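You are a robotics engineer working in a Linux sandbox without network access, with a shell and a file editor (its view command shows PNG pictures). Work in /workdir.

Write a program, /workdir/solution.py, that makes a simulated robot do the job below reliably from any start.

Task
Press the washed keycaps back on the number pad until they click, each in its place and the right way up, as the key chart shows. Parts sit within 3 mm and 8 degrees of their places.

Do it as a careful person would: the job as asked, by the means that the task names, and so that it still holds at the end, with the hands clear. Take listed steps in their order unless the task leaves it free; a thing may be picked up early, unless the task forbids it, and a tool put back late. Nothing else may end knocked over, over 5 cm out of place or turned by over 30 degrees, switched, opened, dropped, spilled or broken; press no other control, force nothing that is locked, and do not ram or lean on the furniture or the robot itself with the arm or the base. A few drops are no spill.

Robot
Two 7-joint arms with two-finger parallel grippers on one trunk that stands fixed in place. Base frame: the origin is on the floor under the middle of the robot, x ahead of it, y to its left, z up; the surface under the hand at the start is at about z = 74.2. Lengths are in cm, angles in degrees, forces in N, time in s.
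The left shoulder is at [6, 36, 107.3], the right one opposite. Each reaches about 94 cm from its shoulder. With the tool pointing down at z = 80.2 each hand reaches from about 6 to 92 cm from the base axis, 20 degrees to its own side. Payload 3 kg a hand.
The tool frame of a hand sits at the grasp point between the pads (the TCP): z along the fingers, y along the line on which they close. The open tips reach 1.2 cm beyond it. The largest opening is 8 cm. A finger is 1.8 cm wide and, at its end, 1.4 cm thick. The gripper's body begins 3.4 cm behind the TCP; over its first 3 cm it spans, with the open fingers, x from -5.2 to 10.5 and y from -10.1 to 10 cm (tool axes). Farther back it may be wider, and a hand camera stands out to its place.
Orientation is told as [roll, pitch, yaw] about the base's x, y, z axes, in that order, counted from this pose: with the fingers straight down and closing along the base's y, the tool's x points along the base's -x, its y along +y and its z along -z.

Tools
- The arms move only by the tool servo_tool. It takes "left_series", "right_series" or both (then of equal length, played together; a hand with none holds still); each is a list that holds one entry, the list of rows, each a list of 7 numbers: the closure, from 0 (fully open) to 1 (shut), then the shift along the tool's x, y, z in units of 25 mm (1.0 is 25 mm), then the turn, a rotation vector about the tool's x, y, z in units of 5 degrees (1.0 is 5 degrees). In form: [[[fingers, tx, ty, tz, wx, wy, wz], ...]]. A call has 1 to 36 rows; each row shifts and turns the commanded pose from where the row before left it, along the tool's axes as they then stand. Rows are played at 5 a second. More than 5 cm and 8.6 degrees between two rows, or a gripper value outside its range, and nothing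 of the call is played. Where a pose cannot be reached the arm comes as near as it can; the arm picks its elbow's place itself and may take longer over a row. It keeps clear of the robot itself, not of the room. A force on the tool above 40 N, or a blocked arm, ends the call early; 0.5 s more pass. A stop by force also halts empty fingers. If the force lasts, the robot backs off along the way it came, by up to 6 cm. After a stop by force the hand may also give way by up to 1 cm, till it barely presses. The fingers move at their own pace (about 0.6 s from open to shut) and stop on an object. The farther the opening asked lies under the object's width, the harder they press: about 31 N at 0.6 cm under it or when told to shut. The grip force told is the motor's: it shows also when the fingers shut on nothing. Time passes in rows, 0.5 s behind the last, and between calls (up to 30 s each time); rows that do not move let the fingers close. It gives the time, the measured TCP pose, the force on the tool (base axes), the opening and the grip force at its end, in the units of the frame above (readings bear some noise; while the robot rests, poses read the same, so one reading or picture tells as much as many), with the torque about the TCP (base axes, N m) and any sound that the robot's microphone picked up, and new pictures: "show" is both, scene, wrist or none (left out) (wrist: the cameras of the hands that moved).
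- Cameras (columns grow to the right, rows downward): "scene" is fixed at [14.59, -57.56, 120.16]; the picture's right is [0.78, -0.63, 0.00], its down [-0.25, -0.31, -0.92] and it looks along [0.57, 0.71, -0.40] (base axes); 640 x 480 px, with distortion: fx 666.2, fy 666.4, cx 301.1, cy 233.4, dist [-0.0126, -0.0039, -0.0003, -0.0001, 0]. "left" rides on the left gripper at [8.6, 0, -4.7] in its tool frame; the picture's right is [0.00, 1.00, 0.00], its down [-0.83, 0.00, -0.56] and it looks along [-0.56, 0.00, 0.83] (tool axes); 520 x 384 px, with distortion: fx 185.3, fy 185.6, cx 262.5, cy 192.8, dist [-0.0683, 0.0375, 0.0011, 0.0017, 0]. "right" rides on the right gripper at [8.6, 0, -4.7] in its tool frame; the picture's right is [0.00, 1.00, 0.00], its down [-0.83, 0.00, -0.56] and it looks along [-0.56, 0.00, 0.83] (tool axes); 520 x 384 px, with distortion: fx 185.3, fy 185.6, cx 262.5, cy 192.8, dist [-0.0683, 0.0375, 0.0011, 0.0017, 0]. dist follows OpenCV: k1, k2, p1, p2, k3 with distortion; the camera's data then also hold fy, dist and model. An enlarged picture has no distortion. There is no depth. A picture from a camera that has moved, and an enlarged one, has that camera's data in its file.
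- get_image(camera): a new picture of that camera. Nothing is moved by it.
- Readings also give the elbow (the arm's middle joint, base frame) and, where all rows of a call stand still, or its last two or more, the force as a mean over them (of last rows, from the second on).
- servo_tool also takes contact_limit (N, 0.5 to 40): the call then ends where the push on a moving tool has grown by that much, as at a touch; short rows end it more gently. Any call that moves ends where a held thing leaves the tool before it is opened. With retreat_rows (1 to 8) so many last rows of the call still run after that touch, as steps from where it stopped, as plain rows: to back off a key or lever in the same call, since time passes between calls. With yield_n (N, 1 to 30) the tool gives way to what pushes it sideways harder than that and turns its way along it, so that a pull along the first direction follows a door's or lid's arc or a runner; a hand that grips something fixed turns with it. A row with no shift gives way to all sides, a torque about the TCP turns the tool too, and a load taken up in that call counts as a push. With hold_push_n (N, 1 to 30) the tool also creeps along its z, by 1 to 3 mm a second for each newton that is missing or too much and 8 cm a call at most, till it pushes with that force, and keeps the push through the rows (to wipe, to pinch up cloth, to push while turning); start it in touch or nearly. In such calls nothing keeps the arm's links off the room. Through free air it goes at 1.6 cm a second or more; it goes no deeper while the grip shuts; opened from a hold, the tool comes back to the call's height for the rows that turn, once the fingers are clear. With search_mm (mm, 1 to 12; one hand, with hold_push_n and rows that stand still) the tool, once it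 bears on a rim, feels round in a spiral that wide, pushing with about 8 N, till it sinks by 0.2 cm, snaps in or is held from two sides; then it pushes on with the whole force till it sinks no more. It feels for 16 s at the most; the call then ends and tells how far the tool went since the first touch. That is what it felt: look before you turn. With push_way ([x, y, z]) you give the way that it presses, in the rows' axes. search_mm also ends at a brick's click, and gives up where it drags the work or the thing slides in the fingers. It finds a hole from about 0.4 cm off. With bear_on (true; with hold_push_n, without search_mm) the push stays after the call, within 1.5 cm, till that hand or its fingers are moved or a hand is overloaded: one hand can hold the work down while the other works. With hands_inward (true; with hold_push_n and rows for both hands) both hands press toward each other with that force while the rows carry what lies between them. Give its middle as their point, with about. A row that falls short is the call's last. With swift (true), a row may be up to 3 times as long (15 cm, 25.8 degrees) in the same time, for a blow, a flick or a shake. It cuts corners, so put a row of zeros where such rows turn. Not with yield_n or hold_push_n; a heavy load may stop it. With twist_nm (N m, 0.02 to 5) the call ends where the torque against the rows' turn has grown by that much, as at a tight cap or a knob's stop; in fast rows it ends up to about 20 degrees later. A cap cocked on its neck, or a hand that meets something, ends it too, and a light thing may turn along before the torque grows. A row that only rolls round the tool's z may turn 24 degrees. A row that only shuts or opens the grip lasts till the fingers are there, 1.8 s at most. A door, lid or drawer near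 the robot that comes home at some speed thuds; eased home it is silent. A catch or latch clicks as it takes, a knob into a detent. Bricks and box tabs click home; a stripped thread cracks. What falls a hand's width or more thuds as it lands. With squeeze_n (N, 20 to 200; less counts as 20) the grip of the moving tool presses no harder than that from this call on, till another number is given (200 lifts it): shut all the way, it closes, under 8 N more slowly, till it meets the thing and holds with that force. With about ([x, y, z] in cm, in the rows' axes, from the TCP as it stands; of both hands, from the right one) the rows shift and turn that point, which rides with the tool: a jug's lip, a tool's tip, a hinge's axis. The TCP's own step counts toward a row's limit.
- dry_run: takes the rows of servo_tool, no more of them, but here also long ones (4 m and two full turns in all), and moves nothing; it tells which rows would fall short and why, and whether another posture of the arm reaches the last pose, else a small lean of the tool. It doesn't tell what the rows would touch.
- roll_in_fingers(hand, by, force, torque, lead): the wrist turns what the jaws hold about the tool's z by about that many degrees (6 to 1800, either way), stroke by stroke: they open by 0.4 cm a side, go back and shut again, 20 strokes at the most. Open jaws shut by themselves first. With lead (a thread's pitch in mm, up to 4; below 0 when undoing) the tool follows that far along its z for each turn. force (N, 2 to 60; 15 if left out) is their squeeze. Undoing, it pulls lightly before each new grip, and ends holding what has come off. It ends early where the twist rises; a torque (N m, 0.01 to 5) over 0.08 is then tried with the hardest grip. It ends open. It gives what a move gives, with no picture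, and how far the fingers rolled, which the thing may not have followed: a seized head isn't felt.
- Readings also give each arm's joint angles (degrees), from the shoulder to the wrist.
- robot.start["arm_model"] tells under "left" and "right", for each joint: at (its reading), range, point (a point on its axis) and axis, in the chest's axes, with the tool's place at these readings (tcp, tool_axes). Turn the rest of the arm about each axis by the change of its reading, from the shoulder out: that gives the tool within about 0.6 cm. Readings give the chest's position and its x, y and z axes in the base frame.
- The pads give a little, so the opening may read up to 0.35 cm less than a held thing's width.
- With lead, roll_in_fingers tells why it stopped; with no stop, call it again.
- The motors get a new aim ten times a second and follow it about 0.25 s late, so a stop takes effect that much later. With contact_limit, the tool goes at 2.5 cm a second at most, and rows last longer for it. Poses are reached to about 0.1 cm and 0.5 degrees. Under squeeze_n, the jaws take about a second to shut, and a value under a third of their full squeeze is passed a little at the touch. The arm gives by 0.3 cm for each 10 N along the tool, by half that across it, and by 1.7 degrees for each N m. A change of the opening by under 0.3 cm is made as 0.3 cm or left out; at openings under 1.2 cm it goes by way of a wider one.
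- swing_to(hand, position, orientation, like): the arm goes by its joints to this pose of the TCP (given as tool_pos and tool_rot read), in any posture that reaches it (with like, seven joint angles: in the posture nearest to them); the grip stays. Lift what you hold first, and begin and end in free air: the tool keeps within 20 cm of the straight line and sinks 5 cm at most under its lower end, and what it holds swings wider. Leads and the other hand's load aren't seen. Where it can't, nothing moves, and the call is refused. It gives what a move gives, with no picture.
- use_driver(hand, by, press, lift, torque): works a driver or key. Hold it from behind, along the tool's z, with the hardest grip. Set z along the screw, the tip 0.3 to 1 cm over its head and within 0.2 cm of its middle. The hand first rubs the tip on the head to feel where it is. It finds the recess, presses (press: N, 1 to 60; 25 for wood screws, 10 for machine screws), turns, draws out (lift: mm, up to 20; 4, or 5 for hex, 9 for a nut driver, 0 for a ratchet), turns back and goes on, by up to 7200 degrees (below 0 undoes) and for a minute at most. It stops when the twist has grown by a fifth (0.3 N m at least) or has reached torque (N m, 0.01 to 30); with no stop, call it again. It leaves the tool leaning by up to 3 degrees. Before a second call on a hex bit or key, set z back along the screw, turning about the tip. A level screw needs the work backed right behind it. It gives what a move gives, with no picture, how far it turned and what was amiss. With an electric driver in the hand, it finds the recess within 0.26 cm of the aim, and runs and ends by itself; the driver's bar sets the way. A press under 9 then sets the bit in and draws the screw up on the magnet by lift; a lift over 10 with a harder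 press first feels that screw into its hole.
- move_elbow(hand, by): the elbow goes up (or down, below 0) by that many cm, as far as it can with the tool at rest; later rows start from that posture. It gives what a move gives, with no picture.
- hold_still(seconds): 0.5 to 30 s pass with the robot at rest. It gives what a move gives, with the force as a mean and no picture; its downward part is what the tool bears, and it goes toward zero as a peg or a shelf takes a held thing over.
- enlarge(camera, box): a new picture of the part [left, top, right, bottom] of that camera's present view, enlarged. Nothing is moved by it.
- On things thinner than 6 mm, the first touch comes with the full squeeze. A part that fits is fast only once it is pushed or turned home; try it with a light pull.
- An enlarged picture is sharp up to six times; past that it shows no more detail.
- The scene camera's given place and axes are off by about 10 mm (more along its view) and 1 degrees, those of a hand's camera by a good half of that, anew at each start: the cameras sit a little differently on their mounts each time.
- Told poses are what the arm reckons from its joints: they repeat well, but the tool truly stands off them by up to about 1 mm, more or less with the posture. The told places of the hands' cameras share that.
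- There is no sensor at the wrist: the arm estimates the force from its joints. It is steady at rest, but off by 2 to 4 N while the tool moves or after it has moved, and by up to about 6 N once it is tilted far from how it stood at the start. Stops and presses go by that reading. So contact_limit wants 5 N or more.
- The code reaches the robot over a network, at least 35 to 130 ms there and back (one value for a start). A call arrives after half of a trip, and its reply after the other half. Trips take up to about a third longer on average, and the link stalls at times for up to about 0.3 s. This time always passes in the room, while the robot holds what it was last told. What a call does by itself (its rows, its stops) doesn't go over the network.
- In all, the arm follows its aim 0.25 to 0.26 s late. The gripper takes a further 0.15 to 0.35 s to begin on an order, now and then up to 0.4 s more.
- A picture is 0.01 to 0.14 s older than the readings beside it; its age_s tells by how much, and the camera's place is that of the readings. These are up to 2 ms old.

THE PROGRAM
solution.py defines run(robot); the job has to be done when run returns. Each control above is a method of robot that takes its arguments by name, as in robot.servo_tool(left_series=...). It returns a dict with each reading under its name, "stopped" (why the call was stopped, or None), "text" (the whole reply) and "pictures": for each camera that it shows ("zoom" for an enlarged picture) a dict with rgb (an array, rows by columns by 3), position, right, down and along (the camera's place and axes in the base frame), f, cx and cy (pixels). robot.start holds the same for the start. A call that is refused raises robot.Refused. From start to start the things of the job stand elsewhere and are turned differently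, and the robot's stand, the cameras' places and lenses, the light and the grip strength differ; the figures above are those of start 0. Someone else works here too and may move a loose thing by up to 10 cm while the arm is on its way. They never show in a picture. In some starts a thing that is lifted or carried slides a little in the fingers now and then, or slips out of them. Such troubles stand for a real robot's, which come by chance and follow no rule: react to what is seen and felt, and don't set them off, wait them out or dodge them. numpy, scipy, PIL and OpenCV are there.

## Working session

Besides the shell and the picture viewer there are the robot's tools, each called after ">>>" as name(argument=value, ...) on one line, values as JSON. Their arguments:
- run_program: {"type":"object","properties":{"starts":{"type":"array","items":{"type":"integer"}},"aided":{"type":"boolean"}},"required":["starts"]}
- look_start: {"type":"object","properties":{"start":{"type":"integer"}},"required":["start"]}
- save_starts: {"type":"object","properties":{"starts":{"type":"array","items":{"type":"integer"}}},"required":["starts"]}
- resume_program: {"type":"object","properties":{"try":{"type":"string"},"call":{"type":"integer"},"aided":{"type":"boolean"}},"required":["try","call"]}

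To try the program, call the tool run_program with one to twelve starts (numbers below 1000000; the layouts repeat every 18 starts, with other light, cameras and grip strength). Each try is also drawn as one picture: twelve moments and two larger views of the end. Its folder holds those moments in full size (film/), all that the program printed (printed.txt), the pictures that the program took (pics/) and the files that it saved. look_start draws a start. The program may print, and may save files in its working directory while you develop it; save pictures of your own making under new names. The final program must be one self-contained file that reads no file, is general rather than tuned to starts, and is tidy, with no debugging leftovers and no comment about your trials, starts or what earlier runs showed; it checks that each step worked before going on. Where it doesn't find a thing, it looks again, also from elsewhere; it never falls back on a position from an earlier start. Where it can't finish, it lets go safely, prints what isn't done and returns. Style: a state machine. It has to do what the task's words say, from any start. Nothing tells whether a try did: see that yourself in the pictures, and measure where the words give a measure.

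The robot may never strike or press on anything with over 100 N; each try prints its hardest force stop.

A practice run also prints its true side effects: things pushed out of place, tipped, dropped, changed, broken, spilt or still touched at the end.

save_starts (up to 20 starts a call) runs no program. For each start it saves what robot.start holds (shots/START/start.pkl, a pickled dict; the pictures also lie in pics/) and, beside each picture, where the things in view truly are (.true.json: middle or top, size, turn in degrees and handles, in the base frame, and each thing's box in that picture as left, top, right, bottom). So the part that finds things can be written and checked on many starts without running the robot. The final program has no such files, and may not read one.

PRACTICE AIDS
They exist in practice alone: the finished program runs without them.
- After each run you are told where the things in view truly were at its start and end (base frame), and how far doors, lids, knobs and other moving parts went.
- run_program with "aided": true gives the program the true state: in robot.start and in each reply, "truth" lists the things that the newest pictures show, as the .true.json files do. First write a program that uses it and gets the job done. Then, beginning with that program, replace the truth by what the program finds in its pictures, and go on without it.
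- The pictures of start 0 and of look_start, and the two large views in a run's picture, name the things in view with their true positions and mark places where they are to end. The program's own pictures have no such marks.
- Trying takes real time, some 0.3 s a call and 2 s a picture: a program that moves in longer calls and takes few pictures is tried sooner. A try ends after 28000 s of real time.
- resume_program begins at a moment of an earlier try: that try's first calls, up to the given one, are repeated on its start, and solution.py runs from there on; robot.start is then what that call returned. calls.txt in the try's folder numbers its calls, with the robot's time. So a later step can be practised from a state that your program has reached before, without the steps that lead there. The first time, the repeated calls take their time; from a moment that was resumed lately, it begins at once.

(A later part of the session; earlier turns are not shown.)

```bash
cd /workdir && grep -E "!!|both|heard" runs/024*/log.txt | sed 's/  */ /g'; grep hold runs/024*/log.txt | awk '$3<0.95'
```

```text
 78 both 2 [-0.05 -0.01 -0.09] [ 67.07 6.33 74.25] 0.0
 90 !! DROP slash point turn 90 h 1.15 off [ 0. 0.01] OK 1.0 [-0.02 -0.03 -0.02 0.38 0.41 -0.05]
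101 !! DROP slash point turn 90 h 1.18 off [ 0. 0.04] OK 1.0 [-0.01 -0.04 -0.01 0.26 0.46 0.29]
112 !! DROP slash point turn 90 h 1.15 off [ 0.02 0.1 ] OK 1.0 [-0.02 -0.03 -0.01 0.5 0.43 0.11]
123 !! DROP slash point turn 90 h 1.2 off [ 0.02 0.12] OK 1.0 [-0.01 -0.01 -0.01 0.42 0.55 2.9 ]
142 !! DROP slash point turn 90 h 1.22 off [-0.01 0.07] OK 1.0 [-0.01 -0.01 -0.02 0.35 0.3 0.21]
155 !! DROP slash point turn 90 h 1.17 off [ 0.03 0.21] FAIL 0.09 [ 0.27 -1.27 0.02 -3.37 3.1 -17.42]
155 !! end fail
165 both 2 [-0.01 -0.03 -0.19] [ 67.86 15.82 74.33] 0.0
174 !! end nohold
180 both 2 [ 0. 0.06 -0.06] [ 58.97 15.14 74.21] 0.0
192 !! DROP minus one turn 0 h 1.19 off [ 0.02 0.01] OK 1.0 [-0.01 0.01 -0.02 0.21 -0.01 0.08]
207 !! DROP minus one turn 0 h 1.17 off [-0.01 0.07] OK 1.0 [-0.01 0.02 -0.02 0.34 -0.12 -0.19]
218 !! DROP minus one turn 0 h 1.11 off [ 0.01 0.05] OK 1.0 [-0.01 0.01 -0.01 0.37 -0.08 0.14]
229 !! DROP minus one turn 0 h 1.15 off [-0.02 0.08] OK 1.0 [-0. 0.01 -0.02 0.27 -0.1 0.06]
242 !! DROP minus one turn 0 h 1.2 off [-0. 0.15] OK 1.0 [-0.02 0.02 -0.03 0.33 -0.15 1.64]
253 !! DROP minus one turn 0 h 1.19 off [ 0.02 0.16] OK 1.0 [-0.03 0.03 -0.02 0.3 0.05 1.65]
253 !! end ok
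259 both 2 [-0.01 0.02 -0.14] [57.95 -4.3 74.37] 0.0
271 !! DROP seven eight turn 0 h 0.51 off [ 0. 0.02] OK 1.0 [-0.01 0.01 -0.01 -0.24 0.05 -0.2 ]
282 !! DROP seven eight turn 0 h 0.53 off [ 0.02 0.02] OK 1.0 [-0.03 0. -0.01 -0.25 -0.11 -1.49]
293 !! DROP seven eight turn 0 h 0.46 off [ 0.1 -0.03] FAIL 0.54 [ 0.64 0.55 0. -12.99 -11.58 9.26]
293 !! end fail
297 both 1 [ 0. 0. 0.] [ 83.82 -32.58 74.27] 0.0
309 !! DROP nine six turn 0 h 0.54 off [-0. -0.03] OK 0.99 [ 0. -0.02 -0.02 -0.05 -0.11 -0.8 ]
320 !! DROP nine six turn 0 h 0.5 off [ 0. 0.05] OK 0.99 [-0.02 -0.02 -0.02 0.14 -0.14 0.36]
331 !! DROP nine six turn 0 h 0.49 off [ 0.02 0.09] OK 1.0 [-0.01 0.01 -0.02 -0.11 -0.14 1.69]
342 !! DROP nine six turn 0 h 0.53 off [-0.02 0.12] OK 1.0 [-0.02 0.02 -0.03 0.01 -0.15 1.3 ]
353 !! DROP nine six turn 0 h 0.48 off [-0.03 0.12] FAIL 0.42 [ 0.76 0.92 -0.05 6.45 -0.97 -10.04]
353 !! end fail
174   hold 0.0 [ 0.    0.   -0.15  0.    0.    0.  ] [-0.04 -0.05  1.53  2.48 -0.19 -0.05]
```

```bash
cd /workdir && ls && cat mk.sh && wc -l src/*.py && cat src/a_head.py src/b_geometry.py src/c_view.py
```

```text
base.py
blob1.py
cal1.py
ch1.py
ch2.py
ch3.py
chk1.py
chk2.py
cls1.py
dbg.py
dev.py
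e1.py
e2.py
e3.py
e4.py
exp_common.py
g2.pkl
geo1.py
geo2.py
geo3.py
hold1.py
hold2.py
ins1.py
ins2.py
lay.pkl
lay1.py
leg1.py
legends_gray.pkl
lg.sh
lk.py
mk.sh
mont.py
mounts0.pkl
pics
plan1.py
plan2.py
res.py
runs
shape1.py
shape2.py
shots
show.sh
sm.sh
solution.py
src
start0
t1.py
t2.py
t3.py
tab.py
truth.pkl
v
vw.py
x0.npy
x1.py
x2.py
# usage: mk.sh [experiment.py] -> solution.py with debugging; mk.sh final -> clean
if [ "$1" = final ]; then cat src/*.py | grep -v '#DBG$' > solution.py; else cat src/*.py dbg.py $1 > solution.py; fi
python3 -c "import ast;ast.parse(open('solution.py').read())" && wc -l solution.py
   74 src/a_head.py
   56 src/a_legends.py
   93 src/b_geometry.py
  216 src/c_view.py
  125 src/d_caps.py
   88 src/d_find.py
  269 src/f_arm.py
   96 src/g_plan.py
  378 src/h_job.py
 1395 total
"""Press the loose keycaps back onto the number pad.

Lengths are in cm, angles in degrees. The axes of the pad and of a cap: x toward
the top of the legend, y to its left, z up. The pad's origin is the middle of its
key grid, level with the red sliders; a cap's origin is the middle of its rim.
A hand pose is (x, y, z, roll, pitch, yaw), with the yaw unwrapped.
"""
import base64
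import copy
import itertools
import zlib
from collections import Counter, namedtuple

import cv2
import numpy as np
from scipy import ndimage
from scipy.spatial.transform import Rotation

# The key chart: row and column of the middle of each key.
CHART = {
    "numlock": (0, 0), "slash": (0, 1), "star": (0, 2), "minus": (0, 3),
    "seven": (1, 0), "eight": (1, 1), "nine": (1, 2), "plus": (1.5, 3),
    "four": (2, 0), "five": (2, 1), "six": (2, 2),
    "one": (3, 0), "two": (3, 1), "three": (3, 2), "enter": (3.5, 3),
    "zero": (4, 0.5), "point": (4, 2),
}
FITTED = "numlock"
KEYS = [key for key in CHART if key != FITTED]
# In this order all but the last three have room for the fingers beside them.
ORDER = ["zero", "point", "star", "three", "six", "four", "enter", "minus",
         "slash", "one", "five", "nine", "seven", "plus", "two", "eight"]
PITCH = 1.905
SLOT = {key: np.array([(2 - row) * PITCH, (1.5 - column) * PITCH, 0.0])
        for key, (row, column) in CHART.items()}

# Shapes of the parts.
CAP_HEIGHT, TOP_INSET, CAP_CORNER = 1.25, 0.23, 0.125
CAP_HALF = {key: np.array([0.9, 0.9]) for key in CHART}
CAP_HALF.update(plus=np.array([1.852, 0.9]), enter=np.array([1.852, 0.9]),
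                zero=np.array([0.9, 1.852]))
CAP_PROFILE = ((0, 0), (0.5, 0), (1.19, 0.18), (CAP_HEIGHT, TOP_INSET))  # height and inset
LEGEND_HEIGHT = 1.27
SEAT, UNSNAPPED = -0.065, 0.1  # the rim of a seated cap, and of one that only rests on its stem
GRIP_HEIGHT = 0.18  # of the fingers' ends over a cap's rim
SLIDER_HALF = 0.364
STEM_HALF, STEM_HEIGHT = 0.21, 0.38
PAD_BOX = ((-5.65, 6.85), (-4.75, 4.75), (-2.0, CAP_HEIGHT))
STEM_BOX = ((-STEM_HALF, STEM_HALF), (-STEM_HALF, STEM_HALF), (0, STEM_HEIGHT))
SPOT_BOX = ((-1.5, 1.5), (-1.5, 1.5), (0, 1.8))
SLIDER_HEIGHT = 2.02  # over the mat
BOARD_LEAN, BOARD_PITCH, BOARD_GRID_MIDDLE = 30.0, 4.7, 13.0
STAND = ((0, -15, 0), (0, 15, 0), (20, -15, 0), (20, 15, 0), (16, -15, 27), (16, 15, 27))
TABLE = 74.2  # about; measured anew at the pad

# The robot, in the tool's axes.
TIP, FINGER_HALF, FINGER_THICK, FULL_OPENING = 1.2, 0.9, 1.4, 8.0
HAND_BOXES = (((-3.3, 3.3), (-10.3, 10.3), (-11.0, -3.4)),  # gripper
              ((3.3, 10.8), (-2.2, 2.2), (-9.0, -3.0)),  # camera
              ((-5.0, 5.0), (-5.0, 5.0), (-26.0, -11.0)))  # wrist
ARM_LENGTH, WRIST_OFFSET, WRIST_TO_TCP = 71.9, 8.8, 20.7
ROW_UNITS = np.array([2.5, 2.5, 2.5, 5.0, 5.0, 5.0])
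MOST_ROWS, MOST_ZOOM = 36, 6
SPARE_REACH, SPARE_GAP = 0.5, 0.6
CRUISE_HEIGHT = 6.3  # of the TCP over the table

LOOK_LIFT = 4.8  # of the hand over a cap that it looks at
SLACK = 0.7  # of the open fingers around a cap
LOW_RELEASE = 0.5  # of a cap's rim over the sliders
MOST_PRESS = 30.0  # N
SIDE_GIVE = 0.04  # cm for each N

EDGE_NOISE = 0.8  # pixels
LEGEND_NOISE = 0.15  # of its contrast
LEAST_MATCH, FAIR_MATCH = 0.9, 0.8  # to tell a legend from the others, and to follow a known one


# ---------------------------------------------------------------- geometry

FINGERS_DOWN = np.diag([-1.0, 1.0, -1.0])


def frame(position=(0, 0, 0), rotation=np.eye(3)):
    matrix = np.eye(4)
    matrix[:3, :3], matrix[:3, 3] = rotation, position
    return matrix


def euler(roll, pitch, yaw):
    return Rotation.from_euler("xyz", [roll, pitch, yaw], degrees=True).as_matrix()


def level(position, yaw):
    return frame(position, euler(0, 0, yaw))


def nudge(change):
    """The frame for a shift and a rotation vector."""
    return frame(change[:3], Rotation.from_rotvec(change[3:], degrees=True).as_matrix())


def difference(first, second):
    """The nudge that takes the first frame to the second, in the axes of the first."""
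    step = inverse(first) @ second
    return np.r_[step[:3, 3], Rotation.from_matrix(step[:3, :3]).as_rotvec(degrees=True)]


def inverse(matrix):
    return frame(-matrix[:3, 3] @ matrix[:3, :3], matrix[:3, :3].T)


def apply(matrix, points):
    return np.asarray(points, float) @ matrix[:3, :3].T + matrix[:3, 3]


def tool_frame(pose):
    return frame(pose[:3], euler(*pose[3:]) @ FINGERS_DOWN)


def tool_pose(matrix, near_yaw):
    angles = Rotation.from_matrix(matrix[:3, :3] @ FINGERS_DOWN).as_euler("xyz", degrees=True)
    return np.r_[matrix[:3, 3], angles[:2], near_yaw + wrap(angles[2] - near_yaw)]


def wrap(angle):
    return (angle + 180.0) % 360.0 - 180.0


def heading(vector):
    return np.degrees(np.arctan2(vector[1], vector[0]))


def direction(angle):
    return np.array([np.cos(np.radians(angle)), np.sin(np.radians(angle)), 0.0])


def tilt_of(matrix):
    return np.degrees(np.arccos(np.clip(matrix[2, 2], -1, 1)))


def apart(first, second):
    """Distance seen from above."""
    return float(np.hypot(first[0] - second[0], first[1] - second[1]))


def triangulate(eyes, points):
    """The point nearest to the lines of sight; along them it stays near the points."""
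    rays = np.subtract(points, eyes)
    rays /= np.linalg.norm(rays, axis=1)[:, None]
    across = 1.01 * np.eye(3) - rays[:, :, None] * rays[:, None]
    return np.linalg.solve(across.sum(axis=0), np.einsum("kij,kj->i", across, points))


def corners(box):
    return np.array(list(itertools.product(*box)), float)


def cap_vertices(key):
    points = []
    for height, inset in CAP_PROFILE:
        for quarter in range(4):
            middle = np.sign(direction(45 + 90 * quarter)[:2]) * (CAP_HALF[key] - inset - CAP_CORNER)
            for angle in (0, 30, 60, 90):
                points.append([*(middle + CAP_CORNER * direction(90 * quarter + angle)[:2]), height])
    return np.array(points)


CAP_SHAPE = {key: cap_vertices(key) for key in CHART}


# ---------------------------------------------------------------- pictures and fitting

def camera_frame(picture):
    axes = np.stack([picture["right"], picture["down"], picture["along"]], axis=1)
    return frame(picture["position"], Rotation.from_matrix(axes).as_matrix())


class View:
    """An undistorted picture; mount leads from the camera's told frame to its true one."""

    def __init__(self, picture, told, mount):
        self.rgb = picture["rgb"].astype(np.float32)
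        self.told = told
        self.pose = self.told @ mount
        self.focal = float(picture["f"])
        self.centre = np.array([picture["cx"], picture["cy"]], float)
        self.size = np.array(self.rgb.shape[1::-1])
        smooth = cv2.GaussianBlur(self.rgb, (0, 0), 0.8)
        self.red = smooth[..., 0] - smooth[..., 1:].max(axis=2)
        self.tone = 16.0 * np.sqrt(smooth + 4.0)
        self.grey = smooth.mean(axis=2)
        self.hidden = np.zeros(self.rgb.shape[:2], np.uint8)

    def seen(self, thing):
        """A frame of the base, in the camera's axes."""
        return inverse(self.pose) @ thing

    def pixels(self, seen, points):
        local = apply(seen, points)
        return local[..., :2] / np.maximum(local[..., 2:], 0.1) * self.focal + self.centre

    def project(self, points):
        return self.pixels(inverse(self.pose), points)

    def scale(self, seen):
        """Pixels for each cm at a thing."""
        return self.focal / max(seen[2, 3], 1.0)

    def on_plane(self, pixels, height):
        rays = np.c_[(pixels - self.centre) / self.focal, np.ones(len(pixels))] @ self.pose[:3, :3].T
        origin = self.pose[:3, 3]
        return origin + rays * ((height - origin[2]) / rays[:, 2:])

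    def hide(self, points, margin=3):
        """Rule out the pixels behind a convex body."""
        hull = cv2.convexHull(np.clip(self.project(points), -5000, 5000).astype(np.int32))
        cv2.fillConvexPoly(self.hidden, hull, 1)
        cv2.polylines(self.hidden, [hull], True, 1, 2 * margin)

    def shows(self, pixels, margin=2):
        inside = ((pixels >= margin) & (pixels < self.size - 1 - margin)).all(axis=-1)
        index = np.clip(np.round(pixels), 0, self.size - 1).astype(int)
        return inside & (self.hidden[index[..., 1], index[..., 0]] == 0)


def sample(image, pixels):
    return cv2.remap(image, pixels.astype(np.float32), None, cv2.INTER_LINEAR,
                     borderMode=cv2.BORDER_REPLICATE)


class Term:
    """What a picture tells of some points of a thing; called with the thing's frame, it gives the misfits."""

    def __init__(self, view, points, weights, pixels, expected, match=0.0):
        self.view, self.points, self.weights, self.pixels = view, points, weights, pixels
        self.expected, self.match = expected, match

    def __call__(self, seen):
        return ((self.view.pixels(seen, self.points) - self.pixels) * self.weights).sum(axis=1)

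    def met(self, seen):
        return int((np.abs(self(seen)) < 2).sum())


def no_term(view):
    return Term(view, np.zeros((0, 3)), np.zeros((0, 2)), np.zeros((0, 2)), 0)


def edge_term(view, seen, points, normals, image, reach, least):
    """The strongest edges along the normals: falling ones in a plain image, any in a coloured one."""
    pixels = view.pixels(seen, points)
    shown = view.shows(pixels)
    if not shown.any():
        return no_term(view)
    points, pixels, normals = points[shown], pixels[shown], normals[shown]
    span = int(np.ceil(2 * max(reach * view.scale(seen), 1.5))) + 3
    steps = np.arange(-span, span + 1) / 2
    line = pixels[:, None] + normals[:, None] * steps[:, None]
    along = np.c_[-normals[:, 1], normals[:, 0]][:, None]
    profile = sum(sample(image, line + side * along) for side in (-1.5, 0, 1.5)) / 3
    slope = profile[:, :-4] - profile[:, 4:]
    slope = slope if image.ndim == 2 else np.linalg.norm(slope, axis=2)
    peak = slope[:, 1:-1].argmax(axis=1) + 1
    before, best, after = (slope[np.arange(len(peak)), peak + k] for k in (-1, 0, 1))
    fine = 0.25 * (before - after) / np.minimum(before - 2 * best + after, -1e-6)
    good = (best > least) & (best >= before) & (best >= after)
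    found = pixels + normals * (steps[peak + 2] + fine)[:, None]
    return Term(view, points[good], normals[good] / EDGE_NOISE, found[good], len(points))


def solve(misfits, start, spread, rounds=3):
    """Robust Gauss-Newton; each parameter has a prior of this spread around zero."""
    values, spread = np.array(start, float), np.asarray(spread, float)
    free = np.flatnonzero(spread > 0)
    for _ in range(rounds):
        misfit = misfits(values)
        slopes = np.stack([(misfits(values + 1e-2 * np.eye(len(values))[k]) - misfit) / 1e-2
                           for k in free], axis=1)
        weighted = slopes / (1.0 + misfit ** 2)[:, None]
        normal = weighted.T @ slopes + np.diag(spread[free] ** -2.0)
        values[free] -= np.linalg.solve(normal, weighted.T @ misfit + values[free] / spread[free] ** 2)
    return values


def refine(guess, spread, views, features, reaches):
    """Fit a thing's frame; features(view, seen, reach) gives its misfit terms in a view."""
    change = np.zeros(6)
    for reach in reaches:
        terms = [(view.seen(guess), term) for view in views
                 for term in features(view, view.seen(guess @ nudge(change)), reach)]

        def misfits(values):
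            step = nudge(values)
            return np.concatenate([term(seen @ step) for seen, term in terms])

        change = solve(misfits, change, spread)
    return guess @ nudge(change)


# ---------------------------------------------------------------- the pad

def slider_edges(view, seen, reach, keys=KEYS):
    """The outlines of the red sliders, where their stems don't stand before them."""
    if not keys:
        return no_term(view)
    sides = np.array([direction(angle) for angle in (0, 90, 180, 270)]).repeat(6, axis=0)
    tangents = np.c_[-sides[:, 1], sides[:, 0], sides[:, 2]]
    outline = SLIDER_HALF * (sides + tangents * np.tile([-0.75, -0.5, -0.2, 0.2, 0.5, 0.75], 4)[:, None])
    slots = np.array([SLOT[key] for key in keys]).repeat(len(outline), axis=0)
    outline, sides, tangents = (np.tile(each, (len(keys), 1)) for each in (outline, sides, tangents))
    rays = inverse(seen)[:3, 3] - slots - outline
    passing = outline[:, None] + (rays / rays[:, 2:])[:, None] * np.linspace(0, STEM_HEIGHT, 6)[:, None]
    clear = np.linalg.norm(passing[..., :2], axis=2).min(axis=1) > STEM_HALF + 0.07
    points, sides, tangents = (slots + outline)[clear], sides[clear], tangents[clear]
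    pixels = view.pixels(seen, points)
    along = view.pixels(seen, points + 0.01 * tangents) - pixels
    normals = np.c_[along[:, 1], -along[:, 0]] / np.linalg.norm(along, axis=1)[:, None]
    normals *= np.sign(((view.pixels(seen, points + 0.01 * sides) - pixels) * normals).sum(axis=1))[:, None]
    return edge_term(view, seen, points, normals, view.red, reach, 6.0)


def red_spots(view):
    """The middles of the red spots in a picture, in pixels."""
    smooth = cv2.GaussianBlur(view.rgb, (0, 0), 1.0)
    red, green, blue = smooth.transpose(2, 0, 1)
    mask = (view.red > 12) & (red > 1.35 * np.maximum(green, blue)) & (green - blue < 0.2 * (red - blue))
    mask = cv2.morphologyEx((mask & (view.hidden == 0)).astype(np.uint8), cv2.MORPH_CLOSE, np.ones((3, 3)))
    _, _, stats, middles = cv2.connectedComponentsWithStats(mask)
    areas = stats[1:, cv2.CC_STAT_AREA]
    large = areas > 0.25 * np.median(areas[areas >= 6]) if (areas >= 6).any() else areas >= 6
    return middles[1:][large]


def match_grid(view, height, yaws):
    """Lay the key grid over the red spots: (sliders met, the pad's frame as this view has it)."""
    spots = red_spots(view)
    if len(spots) < 3:
        return 0, None
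    grid = np.array([SLOT[key][:2] for key in KEYS])
    best = (np.inf,)
    for level_z in height + np.arange(-1.5, 1.6, 0.5):
        found = view.on_plane(spots, level_z + 0.1)[:, :2]
        anchors = found[np.argsort(np.linalg.norm(found - np.median(found, axis=0), axis=1))[:3]]
        for yaw in yaws:
            turned = grid @ euler(0, 0, yaw)[:2, :2].T
            shifts = (anchors[:, None] - turned).reshape(-1, 2)
            gaps = np.linalg.norm((shifts[:, None] + turned)[:, :, None] - found, axis=3)
            cost = np.minimum(gaps.min(axis=2), 0.6).sum(axis=1)
            if cost.min() < best[0]:
                best = (cost.min(), gaps[cost.argmin()], level([*shifts[cost.argmin()], level_z], yaw))
    _, gaps, guess = best
    met = gaps.min(axis=1) < 0.6
    points = np.c_[grid[met], np.full(met.sum(), 0.1)]
    targets = spots[gaps.argmin(axis=1)[met]]
    seen = view.seen(guess)
    change = solve(lambda values: (view.pixels(seen @ nudge(values), points) - targets).ravel() / 3,
                   np.zeros(6), [1, 1, 1, 1, 1, 5], rounds=6)
    return int(met.sum()), guess @ nudge(change)


def fit_mount(views, sights):
    """From the pad as each view has it: the camera's mount, the pad's frame, the share of edges met."""
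    def unpack(values):
        return nudge(values[:6]), first @ nudge(np.r_[values[6:9], 0, 0, values[9]])

    def seen_in(values):
        mount, pad = unpack(values)
        return [inverse(view.told @ mount) @ pad for view in views]

    first = level(sights[0][:3, 3], heading(sights[0][:, 0]))
    spread = [0.8, 0.8, 0.8, 1, 1, 1, 3, 3, 3, 5]
    grid = np.array([SLOT[key] for key in KEYS])
    targets = [view.project(apply(sight, grid)) for view, sight in zip(views, sights)]
    values = np.zeros(10)
    for noise in (60, 10, 2):
        values = solve(lambda v: np.concatenate([(view.pixels(seen, grid) - target).ravel() / noise
                                                 for view, seen, target in zip(views, seen_in(v), targets)]),
                       values, spread, rounds=4)
    for reach in (0.15, 0.08, 0.06):
        terms = [slider_edges(view, seen, reach) for view, seen in zip(views, seen_in(values))]
        values = solve(lambda v: np.concatenate([term(seen) for term, seen in zip(terms, seen_in(v))]),
                       values, spread)
    met = sum(term.met(seen) for term, seen in zip(terms, seen_in(values)))
    return *unpack(values), met / max(sum(term.expected for term in terms), 1)
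```

```bash
cd /workdir && cat src/d_caps.py src/d_find.py && head -c 2500 src/a_legends.py
```

```text
# ---------------------------------------------------------------- the caps

def legend_image(key, dots):
    """A legend with so many dots to the cm, and the place of each dot on the cap."""
    bits = np.unpackbits(np.frombuffer(zlib.decompress(base64.b64decode(LEGEND_BITS)), np.uint8))
    bitmap = bits.reshape(len(CHART), 220, 136)[list(CHART).index(key)].astype(np.float32)
    bitmap = (bitmap if CAP_HALF[key][0] > 1 else bitmap[46:-46])[:, 4:-4]
    image = cv2.resize(bitmap, None, fx=dots / 100, fy=dots / 100, interpolation=cv2.INTER_AREA)
    return image, plane_grid(image.shape, dots, LEGEND_HEIGHT)


def plane_grid(shape, dots, height):
    """Points of a level plane in rows that run to the right, the first row foremost."""
    x, y = np.meshgrid(*(((count - 1) / 2 - np.arange(count)) / dots for count in shape), indexing="ij")
    return np.dstack([x, y, np.full(x.shape, height)])


LEGEND_DOTS, COARSE_DOTS = 50, 25
LEGENDS = {key: legend_image(key, LEGEND_DOTS) for key in CHART}
COARSE_LEGENDS = {key: cv2.GaussianBlur(legend_image(key, COARSE_DOTS)[0], (0, 0), 1.0) for key in CHART}


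def legend_term(view, seen, reach, key, shift=(0, 0, 0)):
    """How a cap's legend lies against its print in the picture; match is their correlation."""
    legend, points = LEGENDS[key]
    points = points + shift
    pixels = view.pixels(seen, points)
    sight = points - inverse(seen)[:3, 3]
    blurred_with = points - shift + 0.04 * sight / np.maximum(-sight[..., 2:], 0.1)
    shown = view.shows(pixels) & (np.abs(blurred_with[..., :2]) < CAP_HALF[key] - TOP_INSET - 0.02).all(axis=2)
    if shown.mean() < 0.5:
        return no_term(view)
    blur = max(reach * LEGEND_DOTS / 2.5, 0.8)
    legend = cv2.GaussianBlur(legend, (0, 0), np.hypot(blur, LEGEND_DOTS / view.scale(seen)))
    image = cv2.GaussianBlur(sample(view.grey, pixels), (0, 0), blur)
    near = shown & (ndimage.maximum_filter(legend, 9) > 0.1)
    if near.sum() < 50 or image[near].std() < 0.5:
        return no_term(view)
    match = float(np.corrcoef(image[near], legend[near])[0, 1])
    image = (image - image[near].mean()) / image[near].std() * legend[near].std() + legend[near].mean()
    slope = np.stack(np.gradient(legend), axis=2)
    used = near & (np.linalg.norm(slope, axis=2) > 0.06 / blur)
    used[1::2], used[:, 1::2] = False, False
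    stretch = np.stack(np.gradient(pixels, axis=(0, 1)), axis=2)[used]
    slope = np.linalg.solve(stretch, slope[used][..., None])[..., 0]
    found = pixels[used] - slope * ((image - legend)[used] / (slope ** 2).sum(axis=1))[:, None]
    return Term(view, points[used], slope / LEGEND_NOISE, found, int(used.sum()), match)


def outline_term(view, seen, reach, vertices):
    """The outline of a convex body."""
    pixels = view.pixels(seen, vertices)
    hull = cv2.convexHull(pixels.astype(np.float32), returnPoints=False)[:, 0]
    points, normals = [], []
    for first, second in zip(hull, np.roll(hull, -1)):
        along = pixels[second] - pixels[first]
        length = np.linalg.norm(along)
        count = int(round(length / view.scale(seen) / 0.05))
        for share in (np.arange(count) + 0.5) / max(count, 1):
            points.append(vertices[first] + share * (vertices[second] - vertices[first]))
            normals.append([along[1] / length, -along[0] / length])
    return edge_term(view, seen, np.reshape(points, (-1, 3)), np.reshape(normals, (-1, 2)), view.tone, reach, 4.0)


def fit_cap(view, key, guess, spread, reaches=(0.15, 0.1, 0.06, 0.04, 0.03, 0.03)):
    """A cap's frame from its legend and outline, and how well the legend matches."""
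    def features(view, seen, reach):
        return [legend_term(view, seen, reach, key), outline_term(view, seen, reach, CAP_SHAPE[key])]

    place = refine(guess, spread, [view], features, reaches)
    return place, legend_term(view, view.seen(place), 0.03, key).match


def fit_legend(view, key, guess, spread, reaches=(0.15, 0.1, 0.05, 0.03)):
    """The same from the legend alone, for a cap whose outline is lost among other things."""
    place = refine(guess, spread, [view], lambda view, seen, reach: [legend_term(view, seen, reach, key)], reaches)
    return place, legend_term(view, view.seen(place), 0.03, key).match


def legend_guesses(view, keys, around, radius, turns):
    """Where each legend fits best near this frame, in its plane: (correlation, key, frame), best first."""
    size = int(2 * (radius + 1.2) * COARSE_DOTS)
    grid = plane_grid((size, size), COARSE_DOTS, LEGEND_HEIGHT)
    smooth = cv2.GaussianBlur(view.grey, (0, 0), max(0.4 * view.scale(view.seen(around)) / COARSE_DOTS, 0.1))
    kernel = cv2.getStructuringElement(cv2.MORPH_ELLIPSE, (9, 9))
    best = {}
    for turn in turns:
        turned = around @ level([0, 0, 0], turn)
        pixels = view.pixels(view.seen(turned), grid)
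        print_only = cv2.morphologyEx(sample(smooth, pixels), cv2.MORPH_TOPHAT, kernel) * view.shows(pixels)
        print_only = cv2.GaussianBlur(print_only, (0, 0), 0.9)
        for key in keys:
            legend = COARSE_LEGENDS[key]
            scores = cv2.matchTemplate(print_only, legend, cv2.TM_CCOEFF_NORMED)
            scores *= cv2.matchTemplate(print_only, legend, cv2.TM_CCORR) > 4 * legend.sum()
            _, score, _, (column, row) = cv2.minMaxLoc(scores)
            if key not in best or score > best[key][0]:
                shift = ((size - np.array(legend.shape)) / 2 - [row, column]) / COARSE_DOTS
                best[key] = (score, key, turned @ frame([*shift, 0]))
    return sorted(best.values(), key=lambda guess: -guess[0])


def read_cap(view, keys, around, radius, spread, turns=range(0, 360, 8)):
    """Which of these caps lies near this frame, legend up: (key, frame), or (None, None)."""
    fits = [(*fit_cap(view, key, guess, spread), key)
            for score, key, guess in legend_guesses(view, keys, around, radius, turns)[:3] if score > 0.45]
    place, match, key = max(fits, key=lambda fit: fit[1], default=(None, 0, None))
    return (key, place) if match > LEAST_MATCH else (None, None)


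def fit_pad(view, guess, spread, seated, empty, reaches=(0.1, 0.06, 0.04, 0.03)):
    """The pad's frame from the legends of the seated caps and the bare sliders, and the points met."""
    low_view = copy.copy(view)
    low_view.hidden = view.hidden.copy()
    for key in set(CHART) - set(empty):
        low_view.hide(apply(guess, CAP_SHAPE[key] + SLOT[key]))

    def features(view, seen, reach):
        legends = [legend_term(view, seen, reach, key, SLOT[key] + [0, 0, SEAT]) for key in seated]
        return [slider_edges(low_view, seen, reach, empty), *(term for term in legends if term.match > 0.6)]

    pad = refine(guess, spread, [view], features, reaches)
    return pad, sum(term.met(view.seen(pad)) for term in features(view, view.seen(pad), 0.03))


# ---------------------------------------------------------------- finding things on the table

MAP_STEP = 0.25
MAP = np.stack(np.meshgrid(np.arange(30, 112, MAP_STEP), np.arange(-62, 66, MAP_STEP), indexing="ij"), axis=2)


def map_of(view, image, height):
    """A picture laid onto a level plane, and where it shows that plane."""
    pixels = view.project(np.dstack([MAP, np.full(MAP.shape[:2], height)]))
    return sample(image, pixels), view.shows(pixels)


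def spot_pad(view):
    """Where most of the sliders' red is: (how much, its place)."""
    red, green, blue = view.rgb.transpose(2, 0, 1)
    redness = np.clip((red - green - 2 * np.abs(green - blue)) / (red + 20), 0, 1)
    plan, shown = map_of(view, redness, TABLE + SLIDER_HEIGHT)
    amount = cv2.GaussianBlur(plan * shown, (0, 0), 2.5 / MAP_STEP)
    best = np.unravel_index(amount.argmax(), amount.shape)
    return float(amount[best]), np.r_[MAP[best], TABLE + SLIDER_HEIGHT]


def board_pattern():
    """Points on the chart's board in the axes of its stand, with their lightness and orange."""
    up, left = (each.ravel() for each in np.meshgrid(np.arange(0.4, 25, 0.94), np.arange(-14.1, 14.2, 0.94)))
    middle = np.c_[up - BOARD_GRID_MIDDLE, left] * PITCH / BOARD_PITCH
    looks = np.tile([1.0, 0.0], (len(up), 1))
    looks[(np.abs(middle) < [2.6 * PITCH, 2.12 * PITCH]).all(axis=1), 0] = 0.5
    for key in CHART:
        looks[(np.abs(middle - SLOT[key][:2]) < CAP_HALF[key] - 0.03).all(axis=1)] = (
            (0.5, 1.0) if key == "enter" else (0.0, 0.0))
    lean = np.radians(BOARD_LEAN)
    return np.c_[up * np.sin(lean), left, up * np.cos(lean) + 0.2], looks


def find_chart(views, pad):
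    """The stand's frame (its origin under the middle of the board's lower edge) and the match."""
    points, looks = board_pattern()
    images = []
    for view in views:
        light = np.log(cv2.GaussianBlur(view.rgb, (0, 0), 1.2) + 12)
        images.append(np.dstack([light.mean(axis=2), 0.7 * np.clip(light[..., 0] - light[..., 2] - 0.4, 0, 2)]))

    def matches(places, yaw, every):
        total = 0
        for view, image in zip(views, images):
            pixels = view.project(places[:, None] + points[::every] @ euler(0, 0, yaw).T)
            total = total + correlation(sample(image, pixels), looks[::every], view.shows(pixels), 0.5)
        return total / len(views)

    place, yaw = np.r_[pad[:2, 3] + [22, 0], TABLE], 0.0
    for reach, step, turn, turn_step, every in ((24, 2, 48, 8, 7), (3, 0.75, 9, 3, 2), (0.8, 0.2, 3, 1, 1)):
        shifts = np.arange(-reach, reach + step / 2, step)
        places = place + np.array(list(itertools.product(shifts, shifts, [0])))
        yaws = yaw + np.arange(-turn, turn + 1, turn_step)
        scores = np.array([matches(places, each, every) for each in yaws])
        best = np.unravel_index(scores.argmax(), scores.shape)
        place, yaw = places[best[1]], yaws[best[0]]
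    return level(place, yaw), float(scores[best])


def correlation(values, pattern, shown, least_shown):
    """Of each row of values (rows, points, channels) with the pattern, over the points shown."""
    weight = shown[..., None].astype(np.float32)
    count = np.maximum(weight.sum(axis=1, keepdims=True), 1)
    values, pattern = ((each - (each * weight).sum(axis=1, keepdims=True) / count) * weight
                       for each in (values, pattern))
    norm = np.sqrt((values ** 2).sum(axis=(1, 2)) * (pattern ** 2).sum(axis=(1, 2))) + 1e-6
    return (values * pattern).sum(axis=(1, 2)) / norm * np.minimum(shown.mean(axis=1) / least_shown, 1)


def loose_spots(view, table):
    """The places of the cap-sized spots that stand out from the table around them."""
    plan, shown = map_of(view, cv2.GaussianBlur(view.rgb, (0, 0), 0.6), table + CAP_HEIGHT / 2)
    around = cv2.medianBlur(plan.astype(np.uint8), 2 * int(3.5 / MAP_STEP) + 1)
    contrast = np.log((plan + 10) / (around + 10.0))
    unlike = np.abs(contrast).max(axis=2) > 0.25
    labels, count = ndimage.label(ndimage.binary_opening(
        ndimage.binary_fill_holes(ndimage.binary_closing(unlike & shown)), np.ones((4, 4))))
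    spots = []
    for label in range(1, count + 1):
        patch = labels == label
        if (2.2 < patch.sum() * MAP_STEP ** 2 < 24 and shown[ndimage.binary_dilation(patch)].all()
                and np.percentile(contrast[patch, 2], 15) < -0.2):
            spots.append(np.r_[MAP[patch].mean(axis=0), table])
    return spots

# The legends in the order of CHART: a bitmap of 220 by 136 dots for each, 100 dots to the cm.
LEGEND_BITS = """
eNrt3bGS3DaaAGBg4Vtc4DIudHAl7CNcqEA1eJV7BIcOppqcmmBCvcHOowjaCRT6DdaYUqBQUDk4uAwBB5BNEv8PqtktT0uaMf6yy/KnniYJgB
z8JAgQ0qJFixYPFoFQCyASBoDGHoNm6Ec0/oTZBLsC/5H/JLTsB3DMSi30TtnOFGB2nYv5Z+lHP0IXP0aXwYcJIoK38c0I3R6u4rUfQM3A9nA9
Agl0BFnBHQLxdgv4b1vA/sAQE8gCKAayBkaV0CXoIAgXS1BWRAQ8vi9BJvhlBuKJsCy+NLsJ9s2oxWeEMKvA7dcDaXJtFhA94TE1TalHYDH9dT
TCqD3wGImKNkE/QmpRvYout+Y9WKW7ay9M2INM3xbTeXLvJ0gNOdAg3k6gdP60F+/cBL24Tz8u3tsFPmSIpgAPgX8CLAaHv8OhrXzwCO4D2NNQ
HNwEMYMbjtbkox3LI0Y/l8dQYhk+xr577/ZlmoBPRSj3kEtd5kLO9ZMh14vI9ZKriuULnrLpv4RrbtqJ1aJFixYtWjy54BH3Gs8BMpwBlP8S0L
kzQLQPD7QG8/DAon544LF/eBA1PEBDPkfLVl+kZXfnaNnRPZKG/LhTe30IeCovBBFCTqLxJww6e1Chc4vqmhuBgXlxV9yM4yblpW9sCSlzvavA
cQiv3ZJlpj/t1mDZ+wG03wbZg63o3TYoAo5Fqwou4OFruQMFlCCAMk3gQakLLQBoDKmiioLm+QaJ5iUYwtFd1BYtWrRo0eIJBcUdePYAQM8ALx
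I8B33vBKC3rV7HGwDd7/EWQowRpAHxKIingYr5bj8on4gORuEuvcTdcYk/oSJKLbqIMhq0G6kE30dUT+/gfvB4B7NEEa9hn1XGK7hnMlK4ZylZ
g58QgcDvYJ50sG/tiYK7/jO5gPCc/NjOzRYtlpjPOqmHp/d0BmVoPBUsOxkcj8yIKwDcprzx0+AFgssaXkG4kBWoDVAY5MUmBATCHwWyAO5qYE
4h8F0BzKr0ywACxUDiLws8o+YZ6W40/G3wfTsdWrRo0aJFi8cXasgafYNvAVxrjy1afHZwXdxAGmC5/9MNN5gKGB+KLkDHh6IAHADmOQLHEFhq
Jbnkb/0M6dwmgb8P84+MMN8iyy8PAMj3GzO4PMR3BDeAnZ9g5iG+CYYhvvuDMxBktBBYdAMsD04VBu4RUAzkEzBtJRUEApu+oy/BMa+uimPJ44
/lu+JoB4hBFOURLYB8tCLsxFym+dYf95f8zXL9TMWeK8W0c6JFixYtWjzFkDhvqEBtgjwd1Dm2MvQPMDD8PJLXgH7LCzzgVNbQ4ywYlWtXAR61
iR96UvxYlNaH4jYPxeJDMZuHovGh9BvQbR5sPPlgWQ1bNXvM0W8Xh9ksjm2oymcbcPmcDLQu0pOBHVELZ4Htqv3zwP4yd0M8HnPgSfcgIFIp9s
/TvxNEw1+akF/3HCFdokT8EPcDvROkuhZ5jMhY5YF0fEi84pUPYyOOwgbxIco7dzGB6YTJA3/VBFqNIPcgE2hffGIPb8ZzIpAC+nE/DgCBYAmE
uxlEBWlPB3g2QTqWDE7tIR9tgtfjibYvjzzYeIZcYgMMBXSZai6Vqb7kWi1PxceLRTWKu0WLFi1atPirRPWqG+rUUTxUlCfQOMG18CtQ0oiepA
3fCXrKFA+MZQP0cKsIAgU7kqf16CBYmEpkAOlITlYA5P8REPTDg6jBHAEgceLDsSAAeRIbygNAgDkOXR3BXI2Cdgcrm+MBy9UIZoEbTNU+urX2
sdEc8rH0MDlBlX1M3YKEtoJcnhUweA/lqwHfgOpYNMzWx/IAYOHYcjGUKWiFkYIXFcezUh84Tauao6uD4sPpjU4fvErVo+QfbVBD4S0UiuZX+2
xwCP4ICGIFEUFQPYTiNc8RnHh4MBvgOAIvDNgxEpUOCrbCHjahLqJ7ajIQ9K5GKkHcyKo7ImeBFi1atGjR4ukGrXNTi3NTX+WmBPccq9zD4M6m
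xd1Rh5MRj5ORgLZaQ4Qp0A0CT0G3WOBsTeLsNffXEWiYAiqcV65AfwRs50BnAF3nL+IgjPkLAgnBwtsZYyED8CRCyBXlcFUeAoaBVk/NK+gwpG
b5G2iGqeHeAUjbvQZAY0BP3pU55lH81rP5lYf1B4Hhx/mpbiXMxHUNCjZ+Axt/zkvR+eIogFQc4vBJyFbP2+rMrm5UWXx1MPj60eMrDCoddFFi
1RCKDj/gfqSjIIcZrHgvyiQqFUC/pF7D1ReCQdBZCJ5ZMQDTM6hfEtz8uq8aT20XM0zlmiCO4Ocf8V0GO8MHp0qI8YOTGcxugnuL4DWGqxH0BG
m7CeQMnmTQcv6RNUj7gYGb9M/lBCRE7iKfdz1vmcXA4wJdpHka4f3hp
```

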